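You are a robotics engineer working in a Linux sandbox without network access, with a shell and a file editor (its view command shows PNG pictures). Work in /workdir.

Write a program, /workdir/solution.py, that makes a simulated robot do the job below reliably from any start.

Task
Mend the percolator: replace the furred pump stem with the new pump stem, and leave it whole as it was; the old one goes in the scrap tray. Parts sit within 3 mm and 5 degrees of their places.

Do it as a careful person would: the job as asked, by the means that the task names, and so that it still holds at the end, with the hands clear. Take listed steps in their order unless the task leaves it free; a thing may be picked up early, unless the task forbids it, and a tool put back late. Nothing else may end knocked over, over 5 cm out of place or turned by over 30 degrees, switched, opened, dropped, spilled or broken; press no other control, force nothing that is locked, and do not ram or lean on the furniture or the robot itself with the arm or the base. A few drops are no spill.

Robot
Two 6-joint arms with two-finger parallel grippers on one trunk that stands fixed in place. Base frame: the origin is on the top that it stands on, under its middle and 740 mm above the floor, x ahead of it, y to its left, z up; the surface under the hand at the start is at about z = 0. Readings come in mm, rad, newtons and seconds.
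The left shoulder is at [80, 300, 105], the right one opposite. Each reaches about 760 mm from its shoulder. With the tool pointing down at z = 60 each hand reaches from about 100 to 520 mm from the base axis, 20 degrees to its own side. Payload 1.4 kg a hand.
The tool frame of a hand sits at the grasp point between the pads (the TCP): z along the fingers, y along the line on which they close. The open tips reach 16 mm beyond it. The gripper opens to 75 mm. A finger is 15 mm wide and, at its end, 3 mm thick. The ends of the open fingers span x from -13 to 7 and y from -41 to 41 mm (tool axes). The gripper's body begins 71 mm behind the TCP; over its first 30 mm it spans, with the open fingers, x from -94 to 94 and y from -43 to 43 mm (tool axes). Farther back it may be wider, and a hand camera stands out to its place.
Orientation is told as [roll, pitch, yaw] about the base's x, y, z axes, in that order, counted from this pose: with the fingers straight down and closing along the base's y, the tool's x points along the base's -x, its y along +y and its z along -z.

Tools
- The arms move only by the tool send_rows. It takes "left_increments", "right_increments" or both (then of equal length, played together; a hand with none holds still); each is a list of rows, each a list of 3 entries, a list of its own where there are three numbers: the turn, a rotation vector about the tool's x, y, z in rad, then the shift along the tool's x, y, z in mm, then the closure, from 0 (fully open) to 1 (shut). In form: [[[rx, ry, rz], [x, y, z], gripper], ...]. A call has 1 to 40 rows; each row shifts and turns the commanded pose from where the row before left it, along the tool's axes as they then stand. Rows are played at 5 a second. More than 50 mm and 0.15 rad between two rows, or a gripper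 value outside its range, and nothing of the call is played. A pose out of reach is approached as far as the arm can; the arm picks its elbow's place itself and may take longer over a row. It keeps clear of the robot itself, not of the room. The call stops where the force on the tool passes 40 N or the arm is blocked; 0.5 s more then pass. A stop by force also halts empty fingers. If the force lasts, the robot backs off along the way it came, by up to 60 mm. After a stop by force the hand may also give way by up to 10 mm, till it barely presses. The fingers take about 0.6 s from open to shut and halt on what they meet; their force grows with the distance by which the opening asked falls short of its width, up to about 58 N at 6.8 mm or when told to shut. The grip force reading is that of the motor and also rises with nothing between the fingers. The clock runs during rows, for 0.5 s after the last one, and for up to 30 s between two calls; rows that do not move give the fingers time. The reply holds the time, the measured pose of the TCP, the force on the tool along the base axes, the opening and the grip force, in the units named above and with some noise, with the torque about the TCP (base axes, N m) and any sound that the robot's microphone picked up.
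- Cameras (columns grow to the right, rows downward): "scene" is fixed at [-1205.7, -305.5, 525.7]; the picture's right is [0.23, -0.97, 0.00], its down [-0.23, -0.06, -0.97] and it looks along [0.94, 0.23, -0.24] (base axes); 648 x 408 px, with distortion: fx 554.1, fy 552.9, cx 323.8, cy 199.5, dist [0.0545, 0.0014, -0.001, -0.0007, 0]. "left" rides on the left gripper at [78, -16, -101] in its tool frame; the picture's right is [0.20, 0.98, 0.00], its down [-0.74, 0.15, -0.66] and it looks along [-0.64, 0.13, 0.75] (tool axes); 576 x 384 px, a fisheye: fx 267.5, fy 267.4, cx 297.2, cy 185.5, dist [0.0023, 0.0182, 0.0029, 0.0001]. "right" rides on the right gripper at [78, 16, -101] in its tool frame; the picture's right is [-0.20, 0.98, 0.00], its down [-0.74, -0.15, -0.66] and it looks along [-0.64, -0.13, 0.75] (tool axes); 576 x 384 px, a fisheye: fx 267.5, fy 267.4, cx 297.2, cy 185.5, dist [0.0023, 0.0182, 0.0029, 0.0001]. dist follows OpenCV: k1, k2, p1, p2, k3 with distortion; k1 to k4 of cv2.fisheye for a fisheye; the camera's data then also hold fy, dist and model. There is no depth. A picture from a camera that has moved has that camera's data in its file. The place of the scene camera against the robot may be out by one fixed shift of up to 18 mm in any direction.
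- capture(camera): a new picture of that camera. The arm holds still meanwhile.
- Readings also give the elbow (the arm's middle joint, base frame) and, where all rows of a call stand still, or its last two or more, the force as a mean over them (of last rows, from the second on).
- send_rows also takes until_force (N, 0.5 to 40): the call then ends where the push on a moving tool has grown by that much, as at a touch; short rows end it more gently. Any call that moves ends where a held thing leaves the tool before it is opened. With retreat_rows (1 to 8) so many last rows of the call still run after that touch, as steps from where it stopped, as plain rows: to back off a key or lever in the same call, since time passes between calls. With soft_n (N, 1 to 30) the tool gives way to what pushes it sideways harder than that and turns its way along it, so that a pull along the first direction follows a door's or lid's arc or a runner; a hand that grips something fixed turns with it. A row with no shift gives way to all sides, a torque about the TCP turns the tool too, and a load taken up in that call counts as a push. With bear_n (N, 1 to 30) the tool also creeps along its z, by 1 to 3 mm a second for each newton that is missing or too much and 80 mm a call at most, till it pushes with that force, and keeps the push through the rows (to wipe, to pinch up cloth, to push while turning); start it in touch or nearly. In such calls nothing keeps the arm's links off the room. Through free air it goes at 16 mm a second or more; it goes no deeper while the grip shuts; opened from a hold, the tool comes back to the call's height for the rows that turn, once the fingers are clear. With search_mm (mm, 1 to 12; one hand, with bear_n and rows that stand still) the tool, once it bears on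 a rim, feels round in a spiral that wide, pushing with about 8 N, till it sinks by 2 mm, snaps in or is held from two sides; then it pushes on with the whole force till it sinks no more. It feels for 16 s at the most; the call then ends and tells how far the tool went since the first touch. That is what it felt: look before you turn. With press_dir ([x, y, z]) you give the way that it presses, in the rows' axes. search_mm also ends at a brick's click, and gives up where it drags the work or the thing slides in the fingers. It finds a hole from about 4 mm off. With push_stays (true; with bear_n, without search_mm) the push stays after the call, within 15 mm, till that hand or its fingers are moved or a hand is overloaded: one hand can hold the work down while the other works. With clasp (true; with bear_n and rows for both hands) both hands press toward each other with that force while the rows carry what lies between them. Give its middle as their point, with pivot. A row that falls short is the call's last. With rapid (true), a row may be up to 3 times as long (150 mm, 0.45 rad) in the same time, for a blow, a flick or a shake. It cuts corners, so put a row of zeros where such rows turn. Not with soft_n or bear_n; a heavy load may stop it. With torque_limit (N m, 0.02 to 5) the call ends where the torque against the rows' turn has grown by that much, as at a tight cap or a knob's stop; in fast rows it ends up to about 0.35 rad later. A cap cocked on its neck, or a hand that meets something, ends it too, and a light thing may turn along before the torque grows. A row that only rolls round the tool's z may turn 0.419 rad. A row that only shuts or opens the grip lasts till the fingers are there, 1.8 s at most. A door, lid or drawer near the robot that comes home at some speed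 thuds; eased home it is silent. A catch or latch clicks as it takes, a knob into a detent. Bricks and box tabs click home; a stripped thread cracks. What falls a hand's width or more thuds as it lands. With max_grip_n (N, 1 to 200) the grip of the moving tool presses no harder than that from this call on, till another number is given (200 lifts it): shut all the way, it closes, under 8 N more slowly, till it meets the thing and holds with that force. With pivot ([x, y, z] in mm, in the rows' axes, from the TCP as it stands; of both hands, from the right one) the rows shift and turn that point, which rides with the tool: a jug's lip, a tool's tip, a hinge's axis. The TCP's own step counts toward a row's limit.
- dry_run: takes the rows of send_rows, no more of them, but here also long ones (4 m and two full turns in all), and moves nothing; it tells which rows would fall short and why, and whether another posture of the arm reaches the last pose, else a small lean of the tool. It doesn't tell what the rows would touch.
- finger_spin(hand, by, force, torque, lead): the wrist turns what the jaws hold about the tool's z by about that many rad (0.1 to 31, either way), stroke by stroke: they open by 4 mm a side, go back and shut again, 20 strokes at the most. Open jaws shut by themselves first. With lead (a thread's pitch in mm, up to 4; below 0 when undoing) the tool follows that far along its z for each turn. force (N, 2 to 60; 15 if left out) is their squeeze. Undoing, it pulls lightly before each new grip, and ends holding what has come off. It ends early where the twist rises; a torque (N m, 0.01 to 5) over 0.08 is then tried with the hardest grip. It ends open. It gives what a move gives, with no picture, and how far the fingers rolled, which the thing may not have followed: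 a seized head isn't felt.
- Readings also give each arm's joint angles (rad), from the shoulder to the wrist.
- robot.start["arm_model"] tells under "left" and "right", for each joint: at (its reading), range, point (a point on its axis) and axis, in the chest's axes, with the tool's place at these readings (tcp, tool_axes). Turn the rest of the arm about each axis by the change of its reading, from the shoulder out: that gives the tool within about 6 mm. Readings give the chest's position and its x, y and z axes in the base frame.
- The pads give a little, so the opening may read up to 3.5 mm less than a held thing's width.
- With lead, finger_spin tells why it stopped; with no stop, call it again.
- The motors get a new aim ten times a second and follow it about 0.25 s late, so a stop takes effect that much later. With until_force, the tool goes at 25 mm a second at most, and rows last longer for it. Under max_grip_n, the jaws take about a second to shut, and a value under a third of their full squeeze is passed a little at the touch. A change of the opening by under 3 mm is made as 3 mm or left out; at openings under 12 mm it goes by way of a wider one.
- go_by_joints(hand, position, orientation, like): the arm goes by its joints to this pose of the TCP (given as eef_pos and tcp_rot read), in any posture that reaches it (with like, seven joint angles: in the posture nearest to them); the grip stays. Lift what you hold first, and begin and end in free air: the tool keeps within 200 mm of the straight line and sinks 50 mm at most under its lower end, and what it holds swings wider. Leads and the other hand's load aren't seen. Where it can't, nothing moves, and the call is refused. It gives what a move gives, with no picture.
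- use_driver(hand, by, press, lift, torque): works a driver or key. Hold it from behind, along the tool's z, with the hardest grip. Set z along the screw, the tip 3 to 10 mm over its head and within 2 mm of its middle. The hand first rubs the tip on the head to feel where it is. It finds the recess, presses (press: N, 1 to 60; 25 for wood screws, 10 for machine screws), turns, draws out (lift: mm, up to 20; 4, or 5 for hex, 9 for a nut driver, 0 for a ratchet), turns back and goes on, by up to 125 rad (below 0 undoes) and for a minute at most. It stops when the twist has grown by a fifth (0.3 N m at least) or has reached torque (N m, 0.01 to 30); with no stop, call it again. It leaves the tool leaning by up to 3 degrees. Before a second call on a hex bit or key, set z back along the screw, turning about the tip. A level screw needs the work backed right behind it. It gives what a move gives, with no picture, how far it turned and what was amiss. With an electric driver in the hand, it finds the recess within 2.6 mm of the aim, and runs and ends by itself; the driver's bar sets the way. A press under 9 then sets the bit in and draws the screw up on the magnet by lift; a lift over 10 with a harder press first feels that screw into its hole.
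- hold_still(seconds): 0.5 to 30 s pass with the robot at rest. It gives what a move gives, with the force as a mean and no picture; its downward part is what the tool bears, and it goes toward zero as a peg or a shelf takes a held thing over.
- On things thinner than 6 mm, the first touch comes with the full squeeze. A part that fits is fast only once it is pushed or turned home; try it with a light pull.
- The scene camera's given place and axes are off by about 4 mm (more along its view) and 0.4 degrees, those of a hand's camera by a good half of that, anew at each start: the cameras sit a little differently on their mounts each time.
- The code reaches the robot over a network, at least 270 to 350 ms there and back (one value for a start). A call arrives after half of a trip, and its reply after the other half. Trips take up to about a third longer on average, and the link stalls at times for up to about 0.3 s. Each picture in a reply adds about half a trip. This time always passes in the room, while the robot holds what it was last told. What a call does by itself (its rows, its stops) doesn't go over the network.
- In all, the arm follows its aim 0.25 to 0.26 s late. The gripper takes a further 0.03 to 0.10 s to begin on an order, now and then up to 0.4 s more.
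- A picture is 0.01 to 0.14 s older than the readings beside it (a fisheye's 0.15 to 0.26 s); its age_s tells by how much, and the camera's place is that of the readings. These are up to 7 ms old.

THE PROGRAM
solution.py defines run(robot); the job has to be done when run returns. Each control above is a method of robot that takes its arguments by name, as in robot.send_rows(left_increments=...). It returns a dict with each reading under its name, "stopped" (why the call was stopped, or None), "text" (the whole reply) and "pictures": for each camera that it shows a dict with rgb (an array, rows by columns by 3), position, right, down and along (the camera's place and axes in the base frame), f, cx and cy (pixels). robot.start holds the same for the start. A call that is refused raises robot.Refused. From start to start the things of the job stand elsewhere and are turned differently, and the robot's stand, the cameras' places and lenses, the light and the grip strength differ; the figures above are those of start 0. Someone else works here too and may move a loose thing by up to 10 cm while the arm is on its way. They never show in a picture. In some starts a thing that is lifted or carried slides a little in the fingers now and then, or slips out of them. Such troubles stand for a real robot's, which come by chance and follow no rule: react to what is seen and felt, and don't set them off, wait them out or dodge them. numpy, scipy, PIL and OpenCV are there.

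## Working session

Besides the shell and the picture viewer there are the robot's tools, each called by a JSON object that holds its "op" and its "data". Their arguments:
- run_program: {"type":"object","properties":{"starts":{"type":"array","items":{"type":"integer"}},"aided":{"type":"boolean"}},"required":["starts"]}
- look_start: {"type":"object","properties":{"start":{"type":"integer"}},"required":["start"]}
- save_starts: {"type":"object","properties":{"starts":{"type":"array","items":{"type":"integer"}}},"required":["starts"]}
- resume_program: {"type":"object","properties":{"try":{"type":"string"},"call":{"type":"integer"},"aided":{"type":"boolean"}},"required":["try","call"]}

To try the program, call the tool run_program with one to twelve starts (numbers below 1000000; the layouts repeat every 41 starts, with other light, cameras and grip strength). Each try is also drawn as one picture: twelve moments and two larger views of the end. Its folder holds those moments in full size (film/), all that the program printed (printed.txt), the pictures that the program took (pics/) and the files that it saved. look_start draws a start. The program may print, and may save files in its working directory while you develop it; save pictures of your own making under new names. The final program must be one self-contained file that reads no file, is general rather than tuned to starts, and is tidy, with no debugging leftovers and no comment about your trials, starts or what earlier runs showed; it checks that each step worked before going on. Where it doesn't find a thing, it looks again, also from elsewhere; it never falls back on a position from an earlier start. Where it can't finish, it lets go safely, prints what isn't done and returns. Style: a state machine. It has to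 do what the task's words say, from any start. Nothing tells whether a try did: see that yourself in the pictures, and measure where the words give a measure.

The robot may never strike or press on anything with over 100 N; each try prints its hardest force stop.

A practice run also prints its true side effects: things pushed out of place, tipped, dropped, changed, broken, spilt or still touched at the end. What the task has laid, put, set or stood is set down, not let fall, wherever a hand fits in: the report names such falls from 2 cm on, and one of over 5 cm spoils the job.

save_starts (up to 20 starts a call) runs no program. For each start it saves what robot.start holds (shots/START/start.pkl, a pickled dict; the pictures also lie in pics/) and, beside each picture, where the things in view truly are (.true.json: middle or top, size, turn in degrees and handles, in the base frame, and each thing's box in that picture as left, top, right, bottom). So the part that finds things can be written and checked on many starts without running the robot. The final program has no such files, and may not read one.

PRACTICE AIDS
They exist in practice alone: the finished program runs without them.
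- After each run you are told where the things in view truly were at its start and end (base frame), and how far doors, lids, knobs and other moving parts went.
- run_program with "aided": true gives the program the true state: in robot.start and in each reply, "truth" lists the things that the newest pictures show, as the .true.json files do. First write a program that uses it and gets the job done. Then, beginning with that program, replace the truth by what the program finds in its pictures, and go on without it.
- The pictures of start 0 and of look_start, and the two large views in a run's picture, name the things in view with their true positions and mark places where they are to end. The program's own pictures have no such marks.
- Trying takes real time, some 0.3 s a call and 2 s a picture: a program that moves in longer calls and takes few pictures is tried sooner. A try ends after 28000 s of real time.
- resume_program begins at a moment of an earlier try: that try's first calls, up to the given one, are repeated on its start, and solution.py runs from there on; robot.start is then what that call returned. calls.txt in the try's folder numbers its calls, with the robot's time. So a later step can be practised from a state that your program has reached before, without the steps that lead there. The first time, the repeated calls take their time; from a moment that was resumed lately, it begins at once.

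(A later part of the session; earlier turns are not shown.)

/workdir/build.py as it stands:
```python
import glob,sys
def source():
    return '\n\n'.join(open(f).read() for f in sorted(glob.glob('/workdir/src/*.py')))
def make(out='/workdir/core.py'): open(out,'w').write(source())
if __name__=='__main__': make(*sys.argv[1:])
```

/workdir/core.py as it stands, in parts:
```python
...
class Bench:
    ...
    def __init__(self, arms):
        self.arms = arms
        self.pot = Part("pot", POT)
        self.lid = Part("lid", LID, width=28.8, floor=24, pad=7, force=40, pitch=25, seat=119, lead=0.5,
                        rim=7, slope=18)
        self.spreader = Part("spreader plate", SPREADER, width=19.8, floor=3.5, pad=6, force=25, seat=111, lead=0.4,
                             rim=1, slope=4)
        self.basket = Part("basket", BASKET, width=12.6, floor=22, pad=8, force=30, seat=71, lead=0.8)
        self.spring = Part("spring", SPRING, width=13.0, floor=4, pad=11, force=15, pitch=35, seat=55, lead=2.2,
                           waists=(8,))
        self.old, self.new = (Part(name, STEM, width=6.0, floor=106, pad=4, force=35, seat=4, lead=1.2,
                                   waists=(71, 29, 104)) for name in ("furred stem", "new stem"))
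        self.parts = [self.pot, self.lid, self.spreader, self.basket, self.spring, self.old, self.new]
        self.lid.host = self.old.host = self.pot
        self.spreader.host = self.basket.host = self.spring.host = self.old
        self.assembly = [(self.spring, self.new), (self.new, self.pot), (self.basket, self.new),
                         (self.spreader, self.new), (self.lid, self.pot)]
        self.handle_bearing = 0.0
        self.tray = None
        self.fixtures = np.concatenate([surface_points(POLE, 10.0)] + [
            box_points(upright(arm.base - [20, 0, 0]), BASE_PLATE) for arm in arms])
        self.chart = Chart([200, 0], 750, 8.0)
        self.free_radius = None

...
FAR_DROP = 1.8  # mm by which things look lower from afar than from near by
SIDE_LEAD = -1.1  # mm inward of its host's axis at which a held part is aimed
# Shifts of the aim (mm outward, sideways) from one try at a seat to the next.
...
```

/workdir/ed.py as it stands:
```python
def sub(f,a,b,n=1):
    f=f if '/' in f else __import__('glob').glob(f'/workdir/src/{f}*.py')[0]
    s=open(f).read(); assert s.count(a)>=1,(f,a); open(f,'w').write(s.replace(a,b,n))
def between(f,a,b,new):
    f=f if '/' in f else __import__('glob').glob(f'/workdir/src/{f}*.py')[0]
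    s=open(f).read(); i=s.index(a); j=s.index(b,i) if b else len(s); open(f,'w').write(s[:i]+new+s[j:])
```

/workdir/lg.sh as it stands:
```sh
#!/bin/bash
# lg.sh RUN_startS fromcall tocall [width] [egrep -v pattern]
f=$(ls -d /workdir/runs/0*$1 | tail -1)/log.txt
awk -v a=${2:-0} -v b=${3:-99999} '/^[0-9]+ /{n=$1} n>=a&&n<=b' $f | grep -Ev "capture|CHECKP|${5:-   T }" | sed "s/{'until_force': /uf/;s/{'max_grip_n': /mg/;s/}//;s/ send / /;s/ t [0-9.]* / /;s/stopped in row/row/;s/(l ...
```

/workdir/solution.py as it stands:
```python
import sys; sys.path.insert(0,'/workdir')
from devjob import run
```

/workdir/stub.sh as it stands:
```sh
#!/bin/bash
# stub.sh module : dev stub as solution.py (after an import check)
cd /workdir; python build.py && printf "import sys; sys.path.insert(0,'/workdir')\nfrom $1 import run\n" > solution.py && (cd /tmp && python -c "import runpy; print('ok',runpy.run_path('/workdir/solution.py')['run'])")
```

```bash
cd /workdir && ./lg.sh 80_start250 44 75 170 "command off|   T " | head -70; for d in runs/072_start* runs/080_start*; do grep -E "^   T " $d/log.txt | sed -E 's/^   T .*percopot \[([0-9.-]+), ([0-9.-]+)\].*/\1 \2/' | awk -v d=${d:5} 'NR==1{x=$1;y=$2} {m=sqrt(($1-x)^2+($2-y)^2); if(m>3) printf "%s step%d %.0f; ", d, NR, m; x=$1;y=$2}'; done
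```

```text
44 r 18  [236.0,-539.4,223.5] F [-0.5,-0.3,0.0] w 75.0 0.1
== level call 44
   search_s LID [273.6 110.9 121.2] lean [0. 0.] q 0.81 err [-2.4  1.9  2.2] tilt 0
   search_s LID [270.2 105.9 121.8] lean [0. 0.] q 0.83 err [-5.8 -3.1  2.8] tilt 0
   fit_stan LID [273.7 110.9 120.7] lean [0.2 0.1] q 0.84 err [-2.3  1.9  1.7] tilt 0
   fit_stan LID [273.4 111.4 120.5] lean [0.2 0. ] q 0.85 err [-2.6  2.4  1.5] tilt 0
   fit_stan LID [273.4 111.5 120.9] lean [ 0. -0.] q 0.74 err [-2.6  2.5  1.9] tilt 0
   fit_stan LID [274.8 110.2 120.4] lean [0.2 0.1] q 0.74 err [-1.2  1.2  1.4] tilt 0
   fit_stan LID [272.7 109.8 120.2] lean [0.2 0. ] q 0.86 err [-3.3  0.8  1.2] tilt 0
   fit_stan LID [271.5 103.8 122.5] lean [ 0.4 -0.1] q 0.85 err [-4.5 -5.2  3.5] tilt 0
   fit_stan LID [269.9 105.  121.3] lean [ 0.3 -0.1] q 0.83 err [-6.1 -4.   2.3] tilt 0
   fit_stan LID [272.3 105.1 121.3] lean [ 0.2 -0.1] q 0.78 err [-3.7 -3.9  2.3] tilt 0
   fit_stan LID [269.6 104.7 122.9] lean [ 0.3 -0.1] q 0.78 err [-6.4 -4.3  3.9] tilt 0
   search_s STEM [239.6 -55.7  -5.7] lean [0. 0.] q 0.86 err [-2.4 -5.7 -5.7] tilt 0
   search_s STEM [238.2 -50.9  -1.1] lean [0. 0.] q 0.83 err [-3.8 -0.9 -1.1] tilt 0
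   fit_stan STEM [238.9 -54.1  -3.5] lean [0.4 0.2] q 0.87 err [-3.1 -4.1 -3.5] tilt 0
   fit_stan STEM [240.8 -55.9  -5.9] lean [0.5 0.1] q 0.91 err [-1.2 -5.9 -5.9] tilt 0
   fit_stan STEM [237.5 -49.1  -0.2] lean [ 0.4 -0. ] q 0.85 err [-4.5  0.9 -0.2] tilt 0
   fit_stan STEM [238.6 -46.7   0.9] lean [0.1 0. ] q 0.68 err [-3.4  3.3  0.9] tilt 0
   fit_stan STEM [236.2 -50.3  -2.5] lean [ 0.7 -0.3] q 0.77 err [-5.8 -0.3 -2.5] tilt 0
   fit_stan STEM [238.2 -50.7  -0.6] lean [ 0.6 -0.5] q 0.85 err [-3.8 -0.7 -0.6] tilt 0
   fit_stan STEM [240.1 -52.9  -2.1] lean [ 0.3 -0.4] q 0.89 err [-1.9 -2.9 -2.1] tilt 0
   fit_stan STEM [240.7 -51.2  -0.7] lean [ 0.4 -0.4] q 0.90 err [-1.3 -1.2 -0.7] tilt 0
   fit_stan STEM [238.  -49.4  -1.8] lean [ 0.3 -0.2] q 0.74 err [-4.   0.6 -1.8] tilt 0
== locate call 44
   search_s LID [272.6 110.1 119.1] lean [0. 0.] q 0.81 err [-3.4  1.1  0.1] tilt 0
   handle -33.0 dark 0.70 err -4.0
   search_s STEM [238.8 -50.4  -2.6] lean [0. 0.] q 0.82 err [-3.2 -0.4 -2.6] tilt 0
== choose call 44
== reach_handle call 44 left lid -> [257.9 491.    0. ] pitch 25  swings [0. 0.]
45 r 40  [341.2,15.0,224.1] F [-0.5,-0.6,-0.2] w 75.0 0.1
46 r 5  [274.5,83.7,224.2] F [0.4,-0.4,-0.9] w 75.0 0.1
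   search_s LID [272.1 106.2 120.1] lean [0. 0.] q 0.92 err [-3.9 -2.8  1.1] tilt 0
   handle -27.5 dark 0.66 err 1.5
48 r 19  [373.4,29.2,125.0] F [-1.1,-0.2,-0.9] w 44.0 0.0
   bar shift 2.5 dark 0.67 width 12
50 r 1  [372.2,28.9,125.0] F [1.1,-0.9,0.0] w 44.0 0.0
== take_handle call 50
51 l 24  [263.2,145.3,209.1] F [0.1,0.6,-0.6] w 75.0 0.1
   search_s LID [272.3 108.8 118.7] lean [0. 0.] q 0.89 err [-3.7 -0.2 -0.3] tilt 0
53 r 6 uf6 [359.3,64.4,100.4] F [0.0,0.3,0.8] w 44.0 0.1
54 r 4 mg30 [360.2,64.1,99.4] F [-0.9,-1.2,-0.6] w 16.0 27.6
== grasp call 54
55 l 3  [275.8,120.4,190.6] F [-0.5,-0.3,-0.8] w 75.0 0.0
   fit_stan LID [279.4 107.4 120.8] lean [0. 0.] q 0.11 err [-11.6 -24.6   2.8] tilt 5
   search_s LID [286.2 130.7 122.6] lean [0. 0.] q 0.77 err [-4.8 -1.3  4.6] tilt 5
   handle -47.7 dark 0.41 err -6.7
   fit_stan LID [286.  130.8 122.8] lean [4.7 1.8] q 0.77 err [-5.  -1.2  4.8] tilt 5
57 l 2  [288.7,139.4,194.1] F [0.2,-0.3,0.7] w 53.0 0.1
58 l 6 uf5 [289.0,140.9,159.5] F [-0.2,-1.3,0.6] w 53.0 0.0
59 l 4 mg40 [289.0,141.8,159.5] F [0.2,-0.2,1.3] w 29.0 38.0
== lift call 59
60 l 6 uf25 [289.2,141.0,194.6] F [-1.4,0.3,-1.0] w 29.0 37.6 heard: pop
   fit_held LID [285.6 129.1 157.7] lean [4.2 1.6] q 0.76 err [-4.4 -0.9  4.7] tilt 4
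62 r 2  [358.1,65.1,100.1] F [-0.2,0.5,0.4] w 43.8 0.1
63 r 4  [371.6,29.3,124.3] F [-0.5,0.2,0.5] w 43.8 0.2
64 r 40  [270.7,-526.5,218.9] F [-0.5,0.5,-1.6] w 43.8 0.1
65 r 3  [236.0,-542.6,226.2] F [0.5,-0.8,0.2] w 43.8 0.0
== set_down call 65
66 l 27  [256.7,478.0,80.8] F [0.7,-0.5,-0.7] w 29.0 36.8
   fit_held LID [258.1 490.3  43.6] lean [0.7 0.1] q 0.85 err [-1.9  0.3  0.6] tilt 0
68 l 3  [256.0,478.6,52.2] F [-0.4,-0.5,-0.5] w 29.0 37.7
69 l 13 uf4 [256.2,478.9,37.2] F [-0.9,0.0,-0.2] w 29.0 36.8 row 7 TOUCH
   feel short 22.7
== release call 69
70 l 2  [257.0,478.8,37.4] F [-0.5,0.0,0.2] w 53.0 0.1
71 l 4  [256.9,479.2,72.4] F [1.0,0.2,-0.5] w 53.0 0.1
== check call 71
72 l 7  [191.4,434.7,181.9] F [0.7,-0.6,-0.9] w 75.0 0.1
   search_s LID [257.8 489.5   1.1] lean [0. 0.] q 0.88 err [-2.2 -1.5  1.1] tilt 0
072_start224 step2 4; 072_start225 step2 4; 072_start227 step2 5; 080_start249 step2 3; 080_start250 step2 20; 080_start252 step2 9; 080_start257 step2 3; 
```

```bash
cd /workdir && cat > t_off.py <<'EOF'
import glob,re,sys,numpy as np
R=[]
for d in sorted(sum([glob.glob(f'runs/{a}_start*') for a in sys.argv[1:]],[])):
    t=open(d+'/log.txt').read()
    T=[l for l in t.splitlines() if l.startswith('   T ')][-1]
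    g=lambda k:np.array(eval(re.search(k+r' (\[[^\]]*\])',T).group(1))) if k in T else np.full(2,np.nan)
    m=re.findall(r'approach call \d+ (\w+) new stem -> pot pitch (\d+)\s+swings \[\s*([-\d.]+)\s+([-\d.]+)',t)
    tip=re.findall(r'TIP .* true \d+ \[([^\]]*)\]',t)
    if not m or not tip: continue
    side=m[-1][0]; base=np.array([80,300 if side=='left' else -300]); lid=g('percolid')
    o=lid-base; a=np.arctan2(o[1],o[0])+np.radians(float(m[-1][3])); F=np.array([[np.cos(a),np.sin(a)],[-np.sin(a),np.cos(a)]])*[[1],[-1 if side=='left' else 1]]
    tp=np.array(tip[-1].split(),float)[:2]
    rel=re.findall(r'REL new out ([-\d.]+) side ([-\d.]+)',t)[-1]
    r=[*(F@tp),*(F@(g('spreaplat')-lid)),*(F@(g('newstem')-lid))]; R.append(r)
    print(d[5:],side,m[-1][1],m[-1][3],np.round(r,1),rel)
print(np.nanmean(R,0).round(2),np.nanstd(R,0).round(2))
EOF
python t_off.py 072 080
```

```text
072_start224 left 35 0. [ 1.1 -0.6  2.2  0.1  1.8 -0.8] ('-2.7', '-0.7')
072_start225 left 35 0. [-0.8 -1.2  1.8 -0.9  0.9 -0.5] ('2.1', '0.8')
072_start226 left 35 0. [-0.7 -1.2 -0.9 -0.4 -0.5 -1.3] ('1.5', '-0.0')
072_start227 left 35 0. [ 0.2 -2.3  0.4 -0.9  0.4 -0.9] ('0.0', '0.3')
072_start228 left 35 0. [ 0.1 -2.   0.2 -1.4  0.2 -1.4] ('1.6', '1.1')
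072_start229 left 35 0. [ 1.8 -0.4  2.1 -0.7  1.4  0. ] ('2.5', '1.9')
072_start230 left 35 0. [ 1.9 -0.3  1.4  0.3  1.4  0.3] ('-0.6', '0.6')
072_start232 left 35 0. [ 1.9 -0.7  2.6 -1.4  1.8 -1. ] ('-1.5', '-0.4')
072_start233 left 35 0. [ 1.  -1.2  1.3 -1.5  1.3 -1.5] ('-1.6', '1.2')
072_start234 left 35 0. [1.1 1.3 0.9 0.4 0.5 1.3] ('2.2', '3.6')
072_start235 right 35 0. [1.8 0.8 1.8 1.  0.4 1.4] ('4.4', '-2.5')
080_start248 left 35 0. [ 1.4 -1.2  0.   0.   0.7 -0.8] ('1.0', '0.7')
080_start249 left 35 0. [ 1.2 -1.   1.6 -1.2  1.6 -1.2] ('0.4', '0.7')
080_start250 left 35 0. [-0.2 -1.4  0.1 -1.4 -0.6 -0.8] ('-0.4', '0.1')
080_start251 left 35 0. [ 1.2 -0.4  1.9 -0.6  1.  -0.3] ('2.0', '-0.5')
080_start252 left 35 0. [ 0.3 -1.  -1.  -1.7 -0.5 -0.9] ('3.7', '1.4')
080_start253 left 35 0. [ 0.7 -1.5  0.6 -2.1  0.7 -0.7] ('0.2', '0.8')
080_start254 left 35 0. [ 1.1 -0.4  1.7 -1.5  1.3 -0.5] ('0.2', '3.8')
080_start255 left 35 0. [-0.2 -0.5  0.8 -0.6  0.   0. ] ('3.6', '0.2')
080_start256 left 35 0. [ 1.3 -0.8  2.2 -0.2  1.7 -1. ] ('-0.8', '0.8')
080_start257 left 35 0. [ 1.1 -0.7  0.3 -1.4  0.9 -0.5] ('2.4', '-0.0')
080_start258 left 35 0. [ 1.  -1.   2.5 -1.7  1.6 -1.1] ('4.0', '1.3')
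080_start259 right 45 0. [ 0.3 -1.1  2.2 -0.5  1.2 -0.8] ('-2.6', '-1.4')
[ 0.81 -0.8   1.16 -0.8   0.82 -0.56] [0.79 0.75 1.03 0.78 0.74 0.73]
```

```bash
cd /workdir && cat > e_tmp.py <<'EOF'
from ed import *
sub('50','seat=119, lead=0.5,','seat=119, lead=0.2,')
sub('50','seat=111, lead=0.4,','seat=111, lead=-0.3,')
sub('50','seat=71, lead=0.8)','seat=71, lead=0.1)')
sub('50','seat=55, lead=2.2,','seat=55, lead=1.6,')
sub('50','seat=4, lead=1.2,','seat=4, lead=0.3,')
sub('60','SIDE_LEAD = -1.1','SIDE_LEAD = -0.4')
EOF
python e_tmp.py && python build.py core.py && echo '{}' > conf.json && ./stub.sh devjob; awk 'length>120' src/*.py
```

```text
ok <function run at 0x7f1af8a98a40>
```

{"op": "run_program", "data": {"starts": [260,261,262,263,264,265,266,267,268,269,270,271], "aided": true}}

```text
start 260: the program ran to its end; ended at 644 s after 298 calls; force stops 0; side effects: none; picture: runs/081_start260/film.png
truly, at the start (base frame, mm): percolator pot middle [348.0, 123.0, 63.0], turned -129.0 degrees; new pump stem middle [215.0, -59.0, 69.0], turned 70.0 degrees; spreader plate middle [352.0, 127.0, 122.0], turned -129.0 degrees; percolator lid middle [352.0, 127.0, 143.0], turned -129.0 degrees; furred pump stem middle [352.0, 127.0, 73.0], turned -129.0 degrees; perc scrap top [400.0, -200.0, 4.0], turned -90.0 degrees; scrap tray middle [400.0, -200.0, 14.0], turned -90.0 degrees; coffee can middle [720.0, -400.0, 70.0], turned -100.0 degrees; percolator leaflet middle [650.0, 27.0, 133.0], turned -75.0 degrees
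truly, at the end (base frame, mm): percolator pot middle [349.0, 125.0, 63.0], turned -131.0 degrees; percolator lid middle [353.0, 129.0, 143.0], turned -132.0 degrees; furred pump stem middle [407.0, -194.0, 73.0], turned -155.0 degrees; perc scrap top [400.0, -200.0, 4.0], turned -90.0 degrees; scrap tray middle [400.0, -200.0, 14.0], turned -90.0 degrees
The percolator is mended.

start 261: the program ran to its end; ended at 644 s after 287 calls; force stops 0; side effects: none; picture: runs/081_start261/film.png
truly, at the start (base frame, mm): percolator pot middle [292.0, 134.0, 63.0], turned -146.0 degrees; new pump stem middle [208.0, -148.0, 69.0], turned -79.0 degrees; percolator lid middle [297.0, 137.0, 143.0], turned -146.0 degrees; perc scrap top [350.0, -150.0, 4.0], turned -90.0 degrees; scrap tray middle [350.0, -150.0, 14.0], turned -90.0 degrees; coffee can middle [670.0, -350.0, 70.0], turned -100.0 degrees; percolator leaflet middle [610.0, 104.0, 133.0], turned -82.0 degrees
truly, at the end (base frame, mm): percolator pot middle [291.0, 134.0, 63.0], turned -145.0 degrees; percolator lid middle [296.0, 137.0, 143.0], turned -143.0 degrees; furred pump stem middle [353.0, -152.0, 73.0], turned -168.0 degrees; perc scrap top [350.0, -150.0, 4.0], turned -90.0 degrees
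The percolator is mended.

start 262: the program ran to its end; ended at 696 s after 320 calls; force stops 0; side effects: none; picture: runs/081_start262/film.png
truly, at the start (base frame, mm): percolator pot middle [346.0, 175.0, 63.0], turned -120.0 degrees; new pump stem middle [157.0, 145.0, 69.0], turned 41.0 degrees; spreader plate middle [349.0, 180.0, 122.0], turned -120.0 degrees; percolator lid middle [349.0, 180.0, 143.0], turned -120.0 degrees; furred pump stem middle [349.0, 180.0, 73.0], turned -120.0 degrees; perc scrap top [350.0, -150.0, 4.0], turned -90.0 degrees; scrap tray middle [350.0, -150.0, 14.0], turned -90.0 degrees; percolator leaflet middle [591.0, 281.0, 133.0], turned -95.0 degrees; coffee can middle [670.0, -350.0, 70.0], turned -100.0 degrees
truly, at the end (base frame, mm): percolator pot middle [345.0, 176.0, 63.0], turned -120.0 degrees; new pump stem middle [348.0, 182.0, 73.0], turned 105.0 degrees; spreader plate middle [348.0, 182.0, 122.0], turned -122.0 degrees; percolator lid middle [348.0, 181.0, 143.0], turned -100.0 degrees; furred pump stem middle [351.0, -151.0, 73.0], turned 162.0 degrees; perc scrap top [350.0, -150.0, 4.0], turned -90.0 degrees; percolator leaflet middle [591.0, 281.0, 133.0], turned -95.0 degrees
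grasp: the lid isn't where it was
The percolator is mended.

start 263: the program ran to its end; ended at 633 s after 294 calls; force stops 0; side effects: none; picture: runs/081_start263/film.png
truly, at the start (base frame, mm): percolator pot middle [293.0, 141.0, 63.0], turned -59.0 degrees; new pump stem middle [200.0, -67.0, 69.0], turned 80.0 degrees; percolator lid middle [290.0, 146.0, 143.0], turned -59.0 degrees; perc scrap top [400.0, -100.0, 4.0], turned -90.0 degrees; percolator leaflet middle [593.0, 349.0, 133.0], turned -94.0 degrees; scrap tray middle [400.0, -100.0, 14.0], turned -90.0 degrees; coffee can middle [720.0, -300.0, 70.0], turned -100.0 degrees
truly, at the end (base frame, mm): percolator pot middle [292.0, 141.0, 63.0], turned -60.0 degrees; percolator lid middle [289.0, 146.0, 143.0], turned -58.0 degrees; furred pump stem middle [403.0, -100.0, 73.0], turned -74.0 degrees; perc scrap top [400.0, -100.0, 4.0], turned -90.0 degrees; percolator leaflet middle [593.0, 349.0, 133.0], turned -94.0 degrees
The percolator is mended.

start 264: the program ran to its end; ended at 633 s after 305 calls; force stops 0; side effects: none; picture: runs/081_start264/film.png
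truly, at the start (base frame, mm): percolator pot middle [312.0, 83.0, 63.0], turned -102.0 degrees; new pump stem middle [198.0, -86.0, 69.0], turned -137.0 degrees; spreader plate middle [314.0, 89.0, 122.0], turned -102.0 degrees; percolator lid middle [314.0, 89.0, 143.0], turned -102.0 degrees; perc scrap top [400.0, -300.0, 4.0], turned -90.0 degrees; scrap tray middle [400.0, -300.0, 14.0], turned -90.0 degrees; percolator leaflet middle [579.0, 174.0, 133.0], turned -86.0 degrees; coffee can middle [720.0, -500.0, 70.0], turned -100.0 degrees
truly, at the end (base frame, mm): percolator pot middle [311.0, 83.0, 63.0], turned -102.0 degrees; new pump stem middle [312.0, 89.0, 73.0], turned -109.0 degrees; spreader plate middle [311.0, 90.0, 122.0], turned -107.0 degrees; percolator lid middle [312.0, 89.0, 143.0], turned -103.0 degrees; furred pump stem middle [405.0, -303.0, 73.0], turned 132.0 degrees; perc scrap top [400.0, -300.0, 4.0], turned -90.0 degrees; scrap tray middle [400.0, -300.0, 14.0], turned -90.0 degrees
lift: something slipped from the left hand
The percolator is mended.

start 265: the program ran to its end; ended at 646 s after 316 calls; force stops 0; side effects: none; picture: runs/081_start265/film.png
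truly, at the start (base frame, mm): percolator pot middle [354.0, 175.0, 63.0], turned -76.0 degrees; spreader plate middle [352.0, 181.0, 122.0], turned -76.0 degrees; percolator lid middle [352.0, 181.0, 143.0], turned -76.0 degrees; furred pump stem middle [352.0, 181.0, 73.0], turned -76.0 degrees; perc scrap top [350.0, -150.0, 4.0], turned -90.0 degrees; scrap tray middle [350.0, -150.0, 14.0], turned -90.0 degrees; percolator leaflet middle [607.0, 135.0, 133.0], turned -100.0 degrees; coffee can middle [670.0, -350.0, 70.0], turned -100.0 degrees
truly, at the end (base frame, mm): percolator pot middle [355.0, 177.0, 63.0], turned -77.0 degrees; new pump stem middle [355.0, 184.0, 73.0], turned 110.0 degrees; spreader plate middle [356.0, 184.0, 122.0], turned -87.0 degrees; percolator lid middle [354.0, 183.0, 143.0], turned -77.0 degrees; furred pump stem middle [356.0, -151.0, 73.0], turned -158.0 degrees; perc scrap top [350.0, -150.0, 4.0], turned -90.0 degrees
The percolator is mended.

start 266: the program ran to its end; ended at 717 s after 330 calls; force stops 0; side effects: none; picture: runs/081_start266/film.png
truly, at the start (base frame, mm): percolator pot middle [338.0, 160.0, 63.0], turned -113.0 degrees; new pump stem middle [154.0, 42.0, 69.0], turned -32.0 degrees; spreader plate middle [340.0, 165.0, 122.0], turned -113.0 degrees; percolator lid middle [340.0, 165.0, 143.0], turned -113.0 degrees; furred pump stem middle [340.0, 165.0, 73.0], turned -113.0 degrees; perc scrap top [350.0, -150.0, 4.0], turned -90.0 degrees; scrap tray middle [350.0, -150.0, 14.0], turned -90.0 degrees; percolator leaflet middle [605.0, 202.0, 133.0], turned -77.0 degrees; coffee can middle [670.0, -350.0, 70.0], turned -100.0 degrees
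truly, at the end (base frame, mm): percolator pot middle [338.0, 161.0, 63.0], turned -113.0 degrees; percolator lid middle [340.0, 166.0, 143.0], turned -116.0 degrees; furred pump stem middle [352.0, -145.0, 73.0], turned -141.0 degrees; perc scrap top [350.0, -150.0, 4.0], turned -90.0 degrees; scrap tray middle [350.0, -150.0, 14.0], turned -90.0 degrees
lift: something slipped from the left hand
The percolator is mended.

start 267: the program ran to its end; ended at 681 s after 309 calls; force stops 0; side effects: none; picture: runs/081_start267/film.png
truly, at the start (base frame, mm): percolator pot middle [201.0, -2.0, 63.0], turned -102.0 degrees; new pump stem middle [197.0, -179.0, 69.0], turned -125.0 degrees; percolator lid middle [202.0, 4.0, 143.0], turned -102.0 degrees; perc scrap top [400.0, -300.0, 4.0], turned -90.0 degrees; scrap tray middle [400.0, -300.0, 14.0], turned -90.0 degrees; percolator leaflet middle [524.0, 64.0, 133.0], turned -105.0 degrees; coffee can middle [720.0, -500.0, 70.0], turned -100.0 degrees
truly, at the end (base frame, mm): percolator pot middle [202.0, 1.0, 63.0], turned -103.0 degrees; percolator lid middle [203.0, 6.0, 143.0], turned -107.0 degrees; furred pump stem middle [400.0, -301.0, 73.0], turned -84.0 degrees; perc scrap top [400.0, -300.0, 4.0], turned -90.0 degrees; scrap tray middle [400.0, -300.0, 14.0], turned -90.0 degrees
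The percolator is mended.

start 268: the program ran to its end; ended at 778 s after 371 calls; force stops 0; side effects: none; picture: runs/081_start268/film.png
truly, at the start (base frame, mm): new pump stem middle [446.0, 69.0, 69.0], turned -155.0 degrees; perc scrap top [334.0, -202.0, 4.0], turned -174.0 degrees; scrap tray middle [334.0, -202.0, 14.0], turned -174.0 degrees; percolator leaflet middle [612.0, 41.0, 133.0], turned -89.0 degrees; coffee can middle [720.0, -400.0, 70.0], turned -100.0 degrees
truly, at the end (base frame, mm): furred pump stem middle [336.0, -195.0, 73.0], turned 131.0 degrees; perc scrap top [334.0, -202.0, 4.0], turned -174.0 degrees; scrap tray middle [334.0, -202.0, 14.0], turned -174.0 degrees
set_down: something slipped from the left hand
The percolator is mended.

start 269: the program ran to its end; ended at 631 s after 285 calls; force stops 0; side effects: none; picture: runs/081_start269/film.png
truly, at the start (base frame, mm): percolator pot middle [317.0, 107.0, 63.0], turned -66.0 degrees; new pump stem middle [139.0, 50.0, 69.0], turned 85.0 degrees; spreader plate middle [315.0, 112.0, 122.0], turned -66.0 degrees; percolator lid middle [315.0, 112.0, 143.0], turned -66.0 degrees; perc scrap top [297.0, -110.0, 4.0], turned 175.0 degrees; percolator leaflet middle [584.0, 216.0, 133.0], turned -75.0 degrees; scrap tray middle [297.0, -110.0, 14.0], turned 175.0 degrees; coffee can middle [670.0, -350.0, 70.0], turned -100.0 degrees
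truly, at the end (base frame, mm): percolator pot middle [316.0, 107.0, 63.0], turned -66.0 degrees; new pump stem middle [314.0, 111.0, 73.0], turned 123.0 degrees; spreader plate middle [314.0, 111.0, 122.0], turned -57.0 degrees; percolator lid middle [313.0, 113.0, 143.0], turned -82.0 degrees; furred pump stem middle [303.0, -110.0, 73.0], turned -155.0 degrees; perc scrap top [297.0, -110.0, 4.0], turned 175.0 degrees
grasp: the lid isn't where it was
The percolator is mended.

start 270: the program ran to its end; ended at 1220 s after 444 calls; force stops 0; side effects: none; picture: runs/081_start270/film.png
truly, at the start (base frame, mm): percolator pot middle [253.0, 118.0, 63.0], turned -124.0 degrees; new pump stem middle [246.0, -108.0, 69.0], turned 89.0 degrees; spreader plate middle [256.0, 123.0, 122.0], turned -124.0 degrees; percolator lid middle [256.0, 123.0, 143.0], turned -124.0 degrees; perc scrap top [400.0, -200.0, 4.0], turned -90.0 degrees; scrap tray middle [400.0, -200.0, 14.0], turned -90.0 degrees; percolator leaflet middle [625.0, 120.0, 133.0], turned -84.0 degrees; coffee can middle [720.0, -400.0, 70.0], turned -100.0 degrees
truly, at the end (base frame, mm): percolator pot middle [251.0, 119.0, 63.0], turned -125.0 degrees; new pump stem middle [255.0, 123.0, 73.0], turned 115.0 degrees; spreader plate middle [254.0, 123.0, 122.0], turned -122.0 degrees; percolator lid middle [254.0, 124.0, 143.0], turned -120.0 degrees; furred pump stem middle [343.0, 144.0, 55.0], turned -112.0 degrees; perc scrap top [400.0, -200.0, 4.0], turned -90.0 degrees; scrap tray middle [400.0, -200.0, 14.0], turned -90.0 degrees
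set_down: something slipped from the left hand
seek: the furred stem isn't to be found
seek: the furred stem isn't to be found
seek: the furred stem isn't to be found
Not done: the furred stem isn't in the scrap tray

start 271: the program ran to its end; ended at 704 s after 337 calls; force stops 0; side effects: none; picture: runs/081_start271/film.png
truly, at the start (base frame, mm): percolator pot middle [342.0, 122.0, 63.0], turned -151.0 degrees; new pump stem middle [267.0, -113.0, 69.0], turned 12.0 degrees; spreader plate middle [348.0, 125.0, 122.0], turned -151.0 degrees; percolator lid middle [348.0, 125.0, 143.0], turned -151.0 degrees; furred pump stem middle [348.0, 125.0, 73.0], turned -151.0 degrees; perc scrap top [400.0, -200.0, 4.0], turned -90.0 degrees; scrap tray middle [400.0, -200.0, 14.0], turned -90.0 degrees; percolator leaflet middle [669.0, 133.0, 133.0], turned -96.0 degrees; coffee can middle [720.0, -400.0, 70.0], turned -100.0 degrees
truly, at the end (base frame, mm): percolator pot middle [343.0, 122.0, 63.0], turned -152.0 degrees; percolator lid middle [348.0, 125.0, 143.0], turned -172.0 degrees; furred pump stem middle [398.0, -199.0, 73.0], turned -159.0 degrees; perc scrap top [400.0, -200.0, 4.0], turned -90.0 degrees; scrap tray middle [400.0, -200.0, 14.0], turned -90.0 degrees
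lift: something slipped from the left hand
set_down: something slipped from the left hand
The percolator is mended.
```

```bash
cd /workdir; python t_off.py 081; for d in runs/081_start*; do echo -n "${d:5} "; grep -h "REL" $d/log.txt | awk '{printf "%s%s ", substr($2,1,3), ($NF>0?"("$NF")":"")}'; grep -B40 "^!!" $d/log.txt | grep "^== approach\|^!!" | cut -c1-70 | tr '\n' ' ' ; echo; done; grep -n "left the tool" runs/081_start270/log.txt | cut -c1-200; grep -A12 "left the tool" runs/081_start270/log.txt | sed -E 's/^   T .*(percopot [^|]*).*(furrestem [^|]*).*/   T \1 \2/'| cut -c1-170; ls runs/081_start270/ck*
```

```text
081_start260 left 35 0. [ 0.2 -1.8 -0.5 -0.8 -0.5 -0.8] ('3.5', '-0.6')
081_start261 left 35 0. [-1.7 -0.7 -0.6 -0.8 -0.6 -0.8] ('2.1', '-0.7')
081_start262 left 35 0. [-0.3 -0.7 -0.4 -0.9 -0.4 -0.9] ('2.7', '1.1')
081_start263 left 35 0. [ 1.5  0.4  1.6 -1.2  1.6 -1.2] ('-2.4', '0.8')
081_start264 left 35 0. [-0.9 -0.7 -1.4 -0.1  0.   0. ] ('1.9', '-0.0')
081_start265 left 35 0. [ 1.1 -0.7  1.4 -1.7  0.5 -1.3] ('-0.5', '-0.5')
081_start266 left 40 0. [ 1.4 -1.2 -0.  -2.2  0.4 -1.3] ('1.8', '2.7')
081_start267 left 35 0. [ 1.4 -1.3  0.8 -1.8  1.3 -0.5] ('2.5', '-0.6')
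081_start268 left 35 0. [-1.3 -0.8 -0.1 -2.2  0.4 -0.9] ('1.6', '1.2')
081_start269 left 35 0. [ 1.4 -0.5  2.   0.9  2.   0.9] ('0.0', '1.9')
081_start270 left 35 0. [ 1.1 -1.2  0.7  0.7  1.4 -0. ] ('2.4', '1.6')
081_start271 left 35 -15. [ 1.  -1.4  0.7 -0.7  2.1 -0.8] ('2.6', '0.1')
[ 0.41 -0.88  0.34 -0.91  0.69 -0.65] [1.12 0.52 0.99 0.99 0.94 0.63]
081_start260 spr spr(1) new bas spr spr(1) lid 
081_start261 spr new bas spr lid 
081_start262 spr new bas spr lid == approach call 260 left lid -> pot pitch 25  swings [0. 0.] !!  grasp Moved("the lid isn't where it was") 
081_start263 spr new bas spr lid 
081_start264 spr new bas spr lid == approach call 186 left basket -> new stem pitch 30  swings [0. 0.] !!  lift Slipped('something slipped from the left hand') 
081_start265 spr new bas spr lid 
081_start266 spr new bas spr lid !!  lift Slipped('something slipped from the left hand') 
081_start267 spr new bas spr lid 
081_start268 spr new bas spr lid == approach call 305 left furred stem -> [ 338. -200.    4.] pitch 45  !!  set_down Slipped('something slipped from the left hand') 
081_start269 spr new bas spr lid == approach call 231 left lid -> pot pitch 25  swings [0. 0.] !!  grasp Moved("the lid isn't where it was") 
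081_start270 spr new bas spr lid == approach call 280 left furred stem -> [ 398. -200.    4.] pitch 55  !!  set_down Slipped('something slipped from the left hand') !!  seek Trouble("the furred stem isn't to be found") !!  seek Trouble("the furred stem isn't to be found") !!  seek Trouble("the furred stem isn't to be found") 
081_start271 spr new bas spr lid == approach call 97 left basket -> [250.1 629.1   0. ] pitch 30  swing !!  lift Slipped('something slipped from the left hand') == approach call 298 left furred stem -> [ 402. -200.    4.] pitch 50  !!  set_down Slipped('something slipped from the left hand') 
526:294 send l 25  t 650.3 [423.3, 65.6, 188.7] F [-0.9, 0.9, 0.1] w 0.5 0.0 stopped in row 15 (left hand): the held thing left the tool; the commanded pose is now the measured one
294 send l 25  t 650.3 [423.3, 65.6, 188.7] F [-0.9, 0.9, 0.1] w 0.5 0.0 stopped in row 15 (left hand): the held thing left the tool; the commanded pose is now the measur
!!  set_down Slipped('something slipped from the left hand')
CHECKPOINT 294 call 294
   T percopot [251.0, 119.0] [0.0, 125.0] t0  furrestem [344.0, 143.0] [-6.0, 117.0] t64 
== recover call 294
295 send l 2  t 651.7 [423.7, 65.6, 188.6] F [-0.1, -0.2, -0.2] w 30.5 0.1
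CHECKPOINT 295 call 295
   T percopot [251.0, 119.0] [0.0, 125.0] t0  furrestem [343.0, 144.0] [-6.0, 115.0] t65 
== choose call 295
== seek call 295
296 send l 8  t 654.4 [370.1, 173.5, 186.8] F [-0.2, -0.2, 0.1] w 75.0 0.1
297 capture left
   sight furred stem reach 450 - | true ([343.0, 144.0, 55.0], 65)
runs/081_start270/ck_109.pkl
runs/081_start270/ck_127.pkl
runs/081_start270/ck_144.pkl
runs/081_start270/ck_158.pkl
runs/081_start270/ck_180.pkl
runs/081_start270/ck_189.pkl
runs/081_start270/ck_201.pkl
runs/081_start270/ck_212.pkl
runs/081_start270/ck_232.pkl
runs/081_start270/ck_242.pkl
runs/081_start270/ck_256.pkl
runs/081_start270/ck_266.pkl
runs/081_start270/ck_280.pkl
runs/081_start270/ck_294.pkl
runs/081_start270/ck_295.pkl
runs/081_start270/ck_339.pkl
runs/081_start270/ck_395.pkl
runs/081_start270/ck_44.pkl
runs/081_start270/ck_443.pkl
runs/081_start270/ck_73.pkl
runs/081_start270/ck_90.pkl
```

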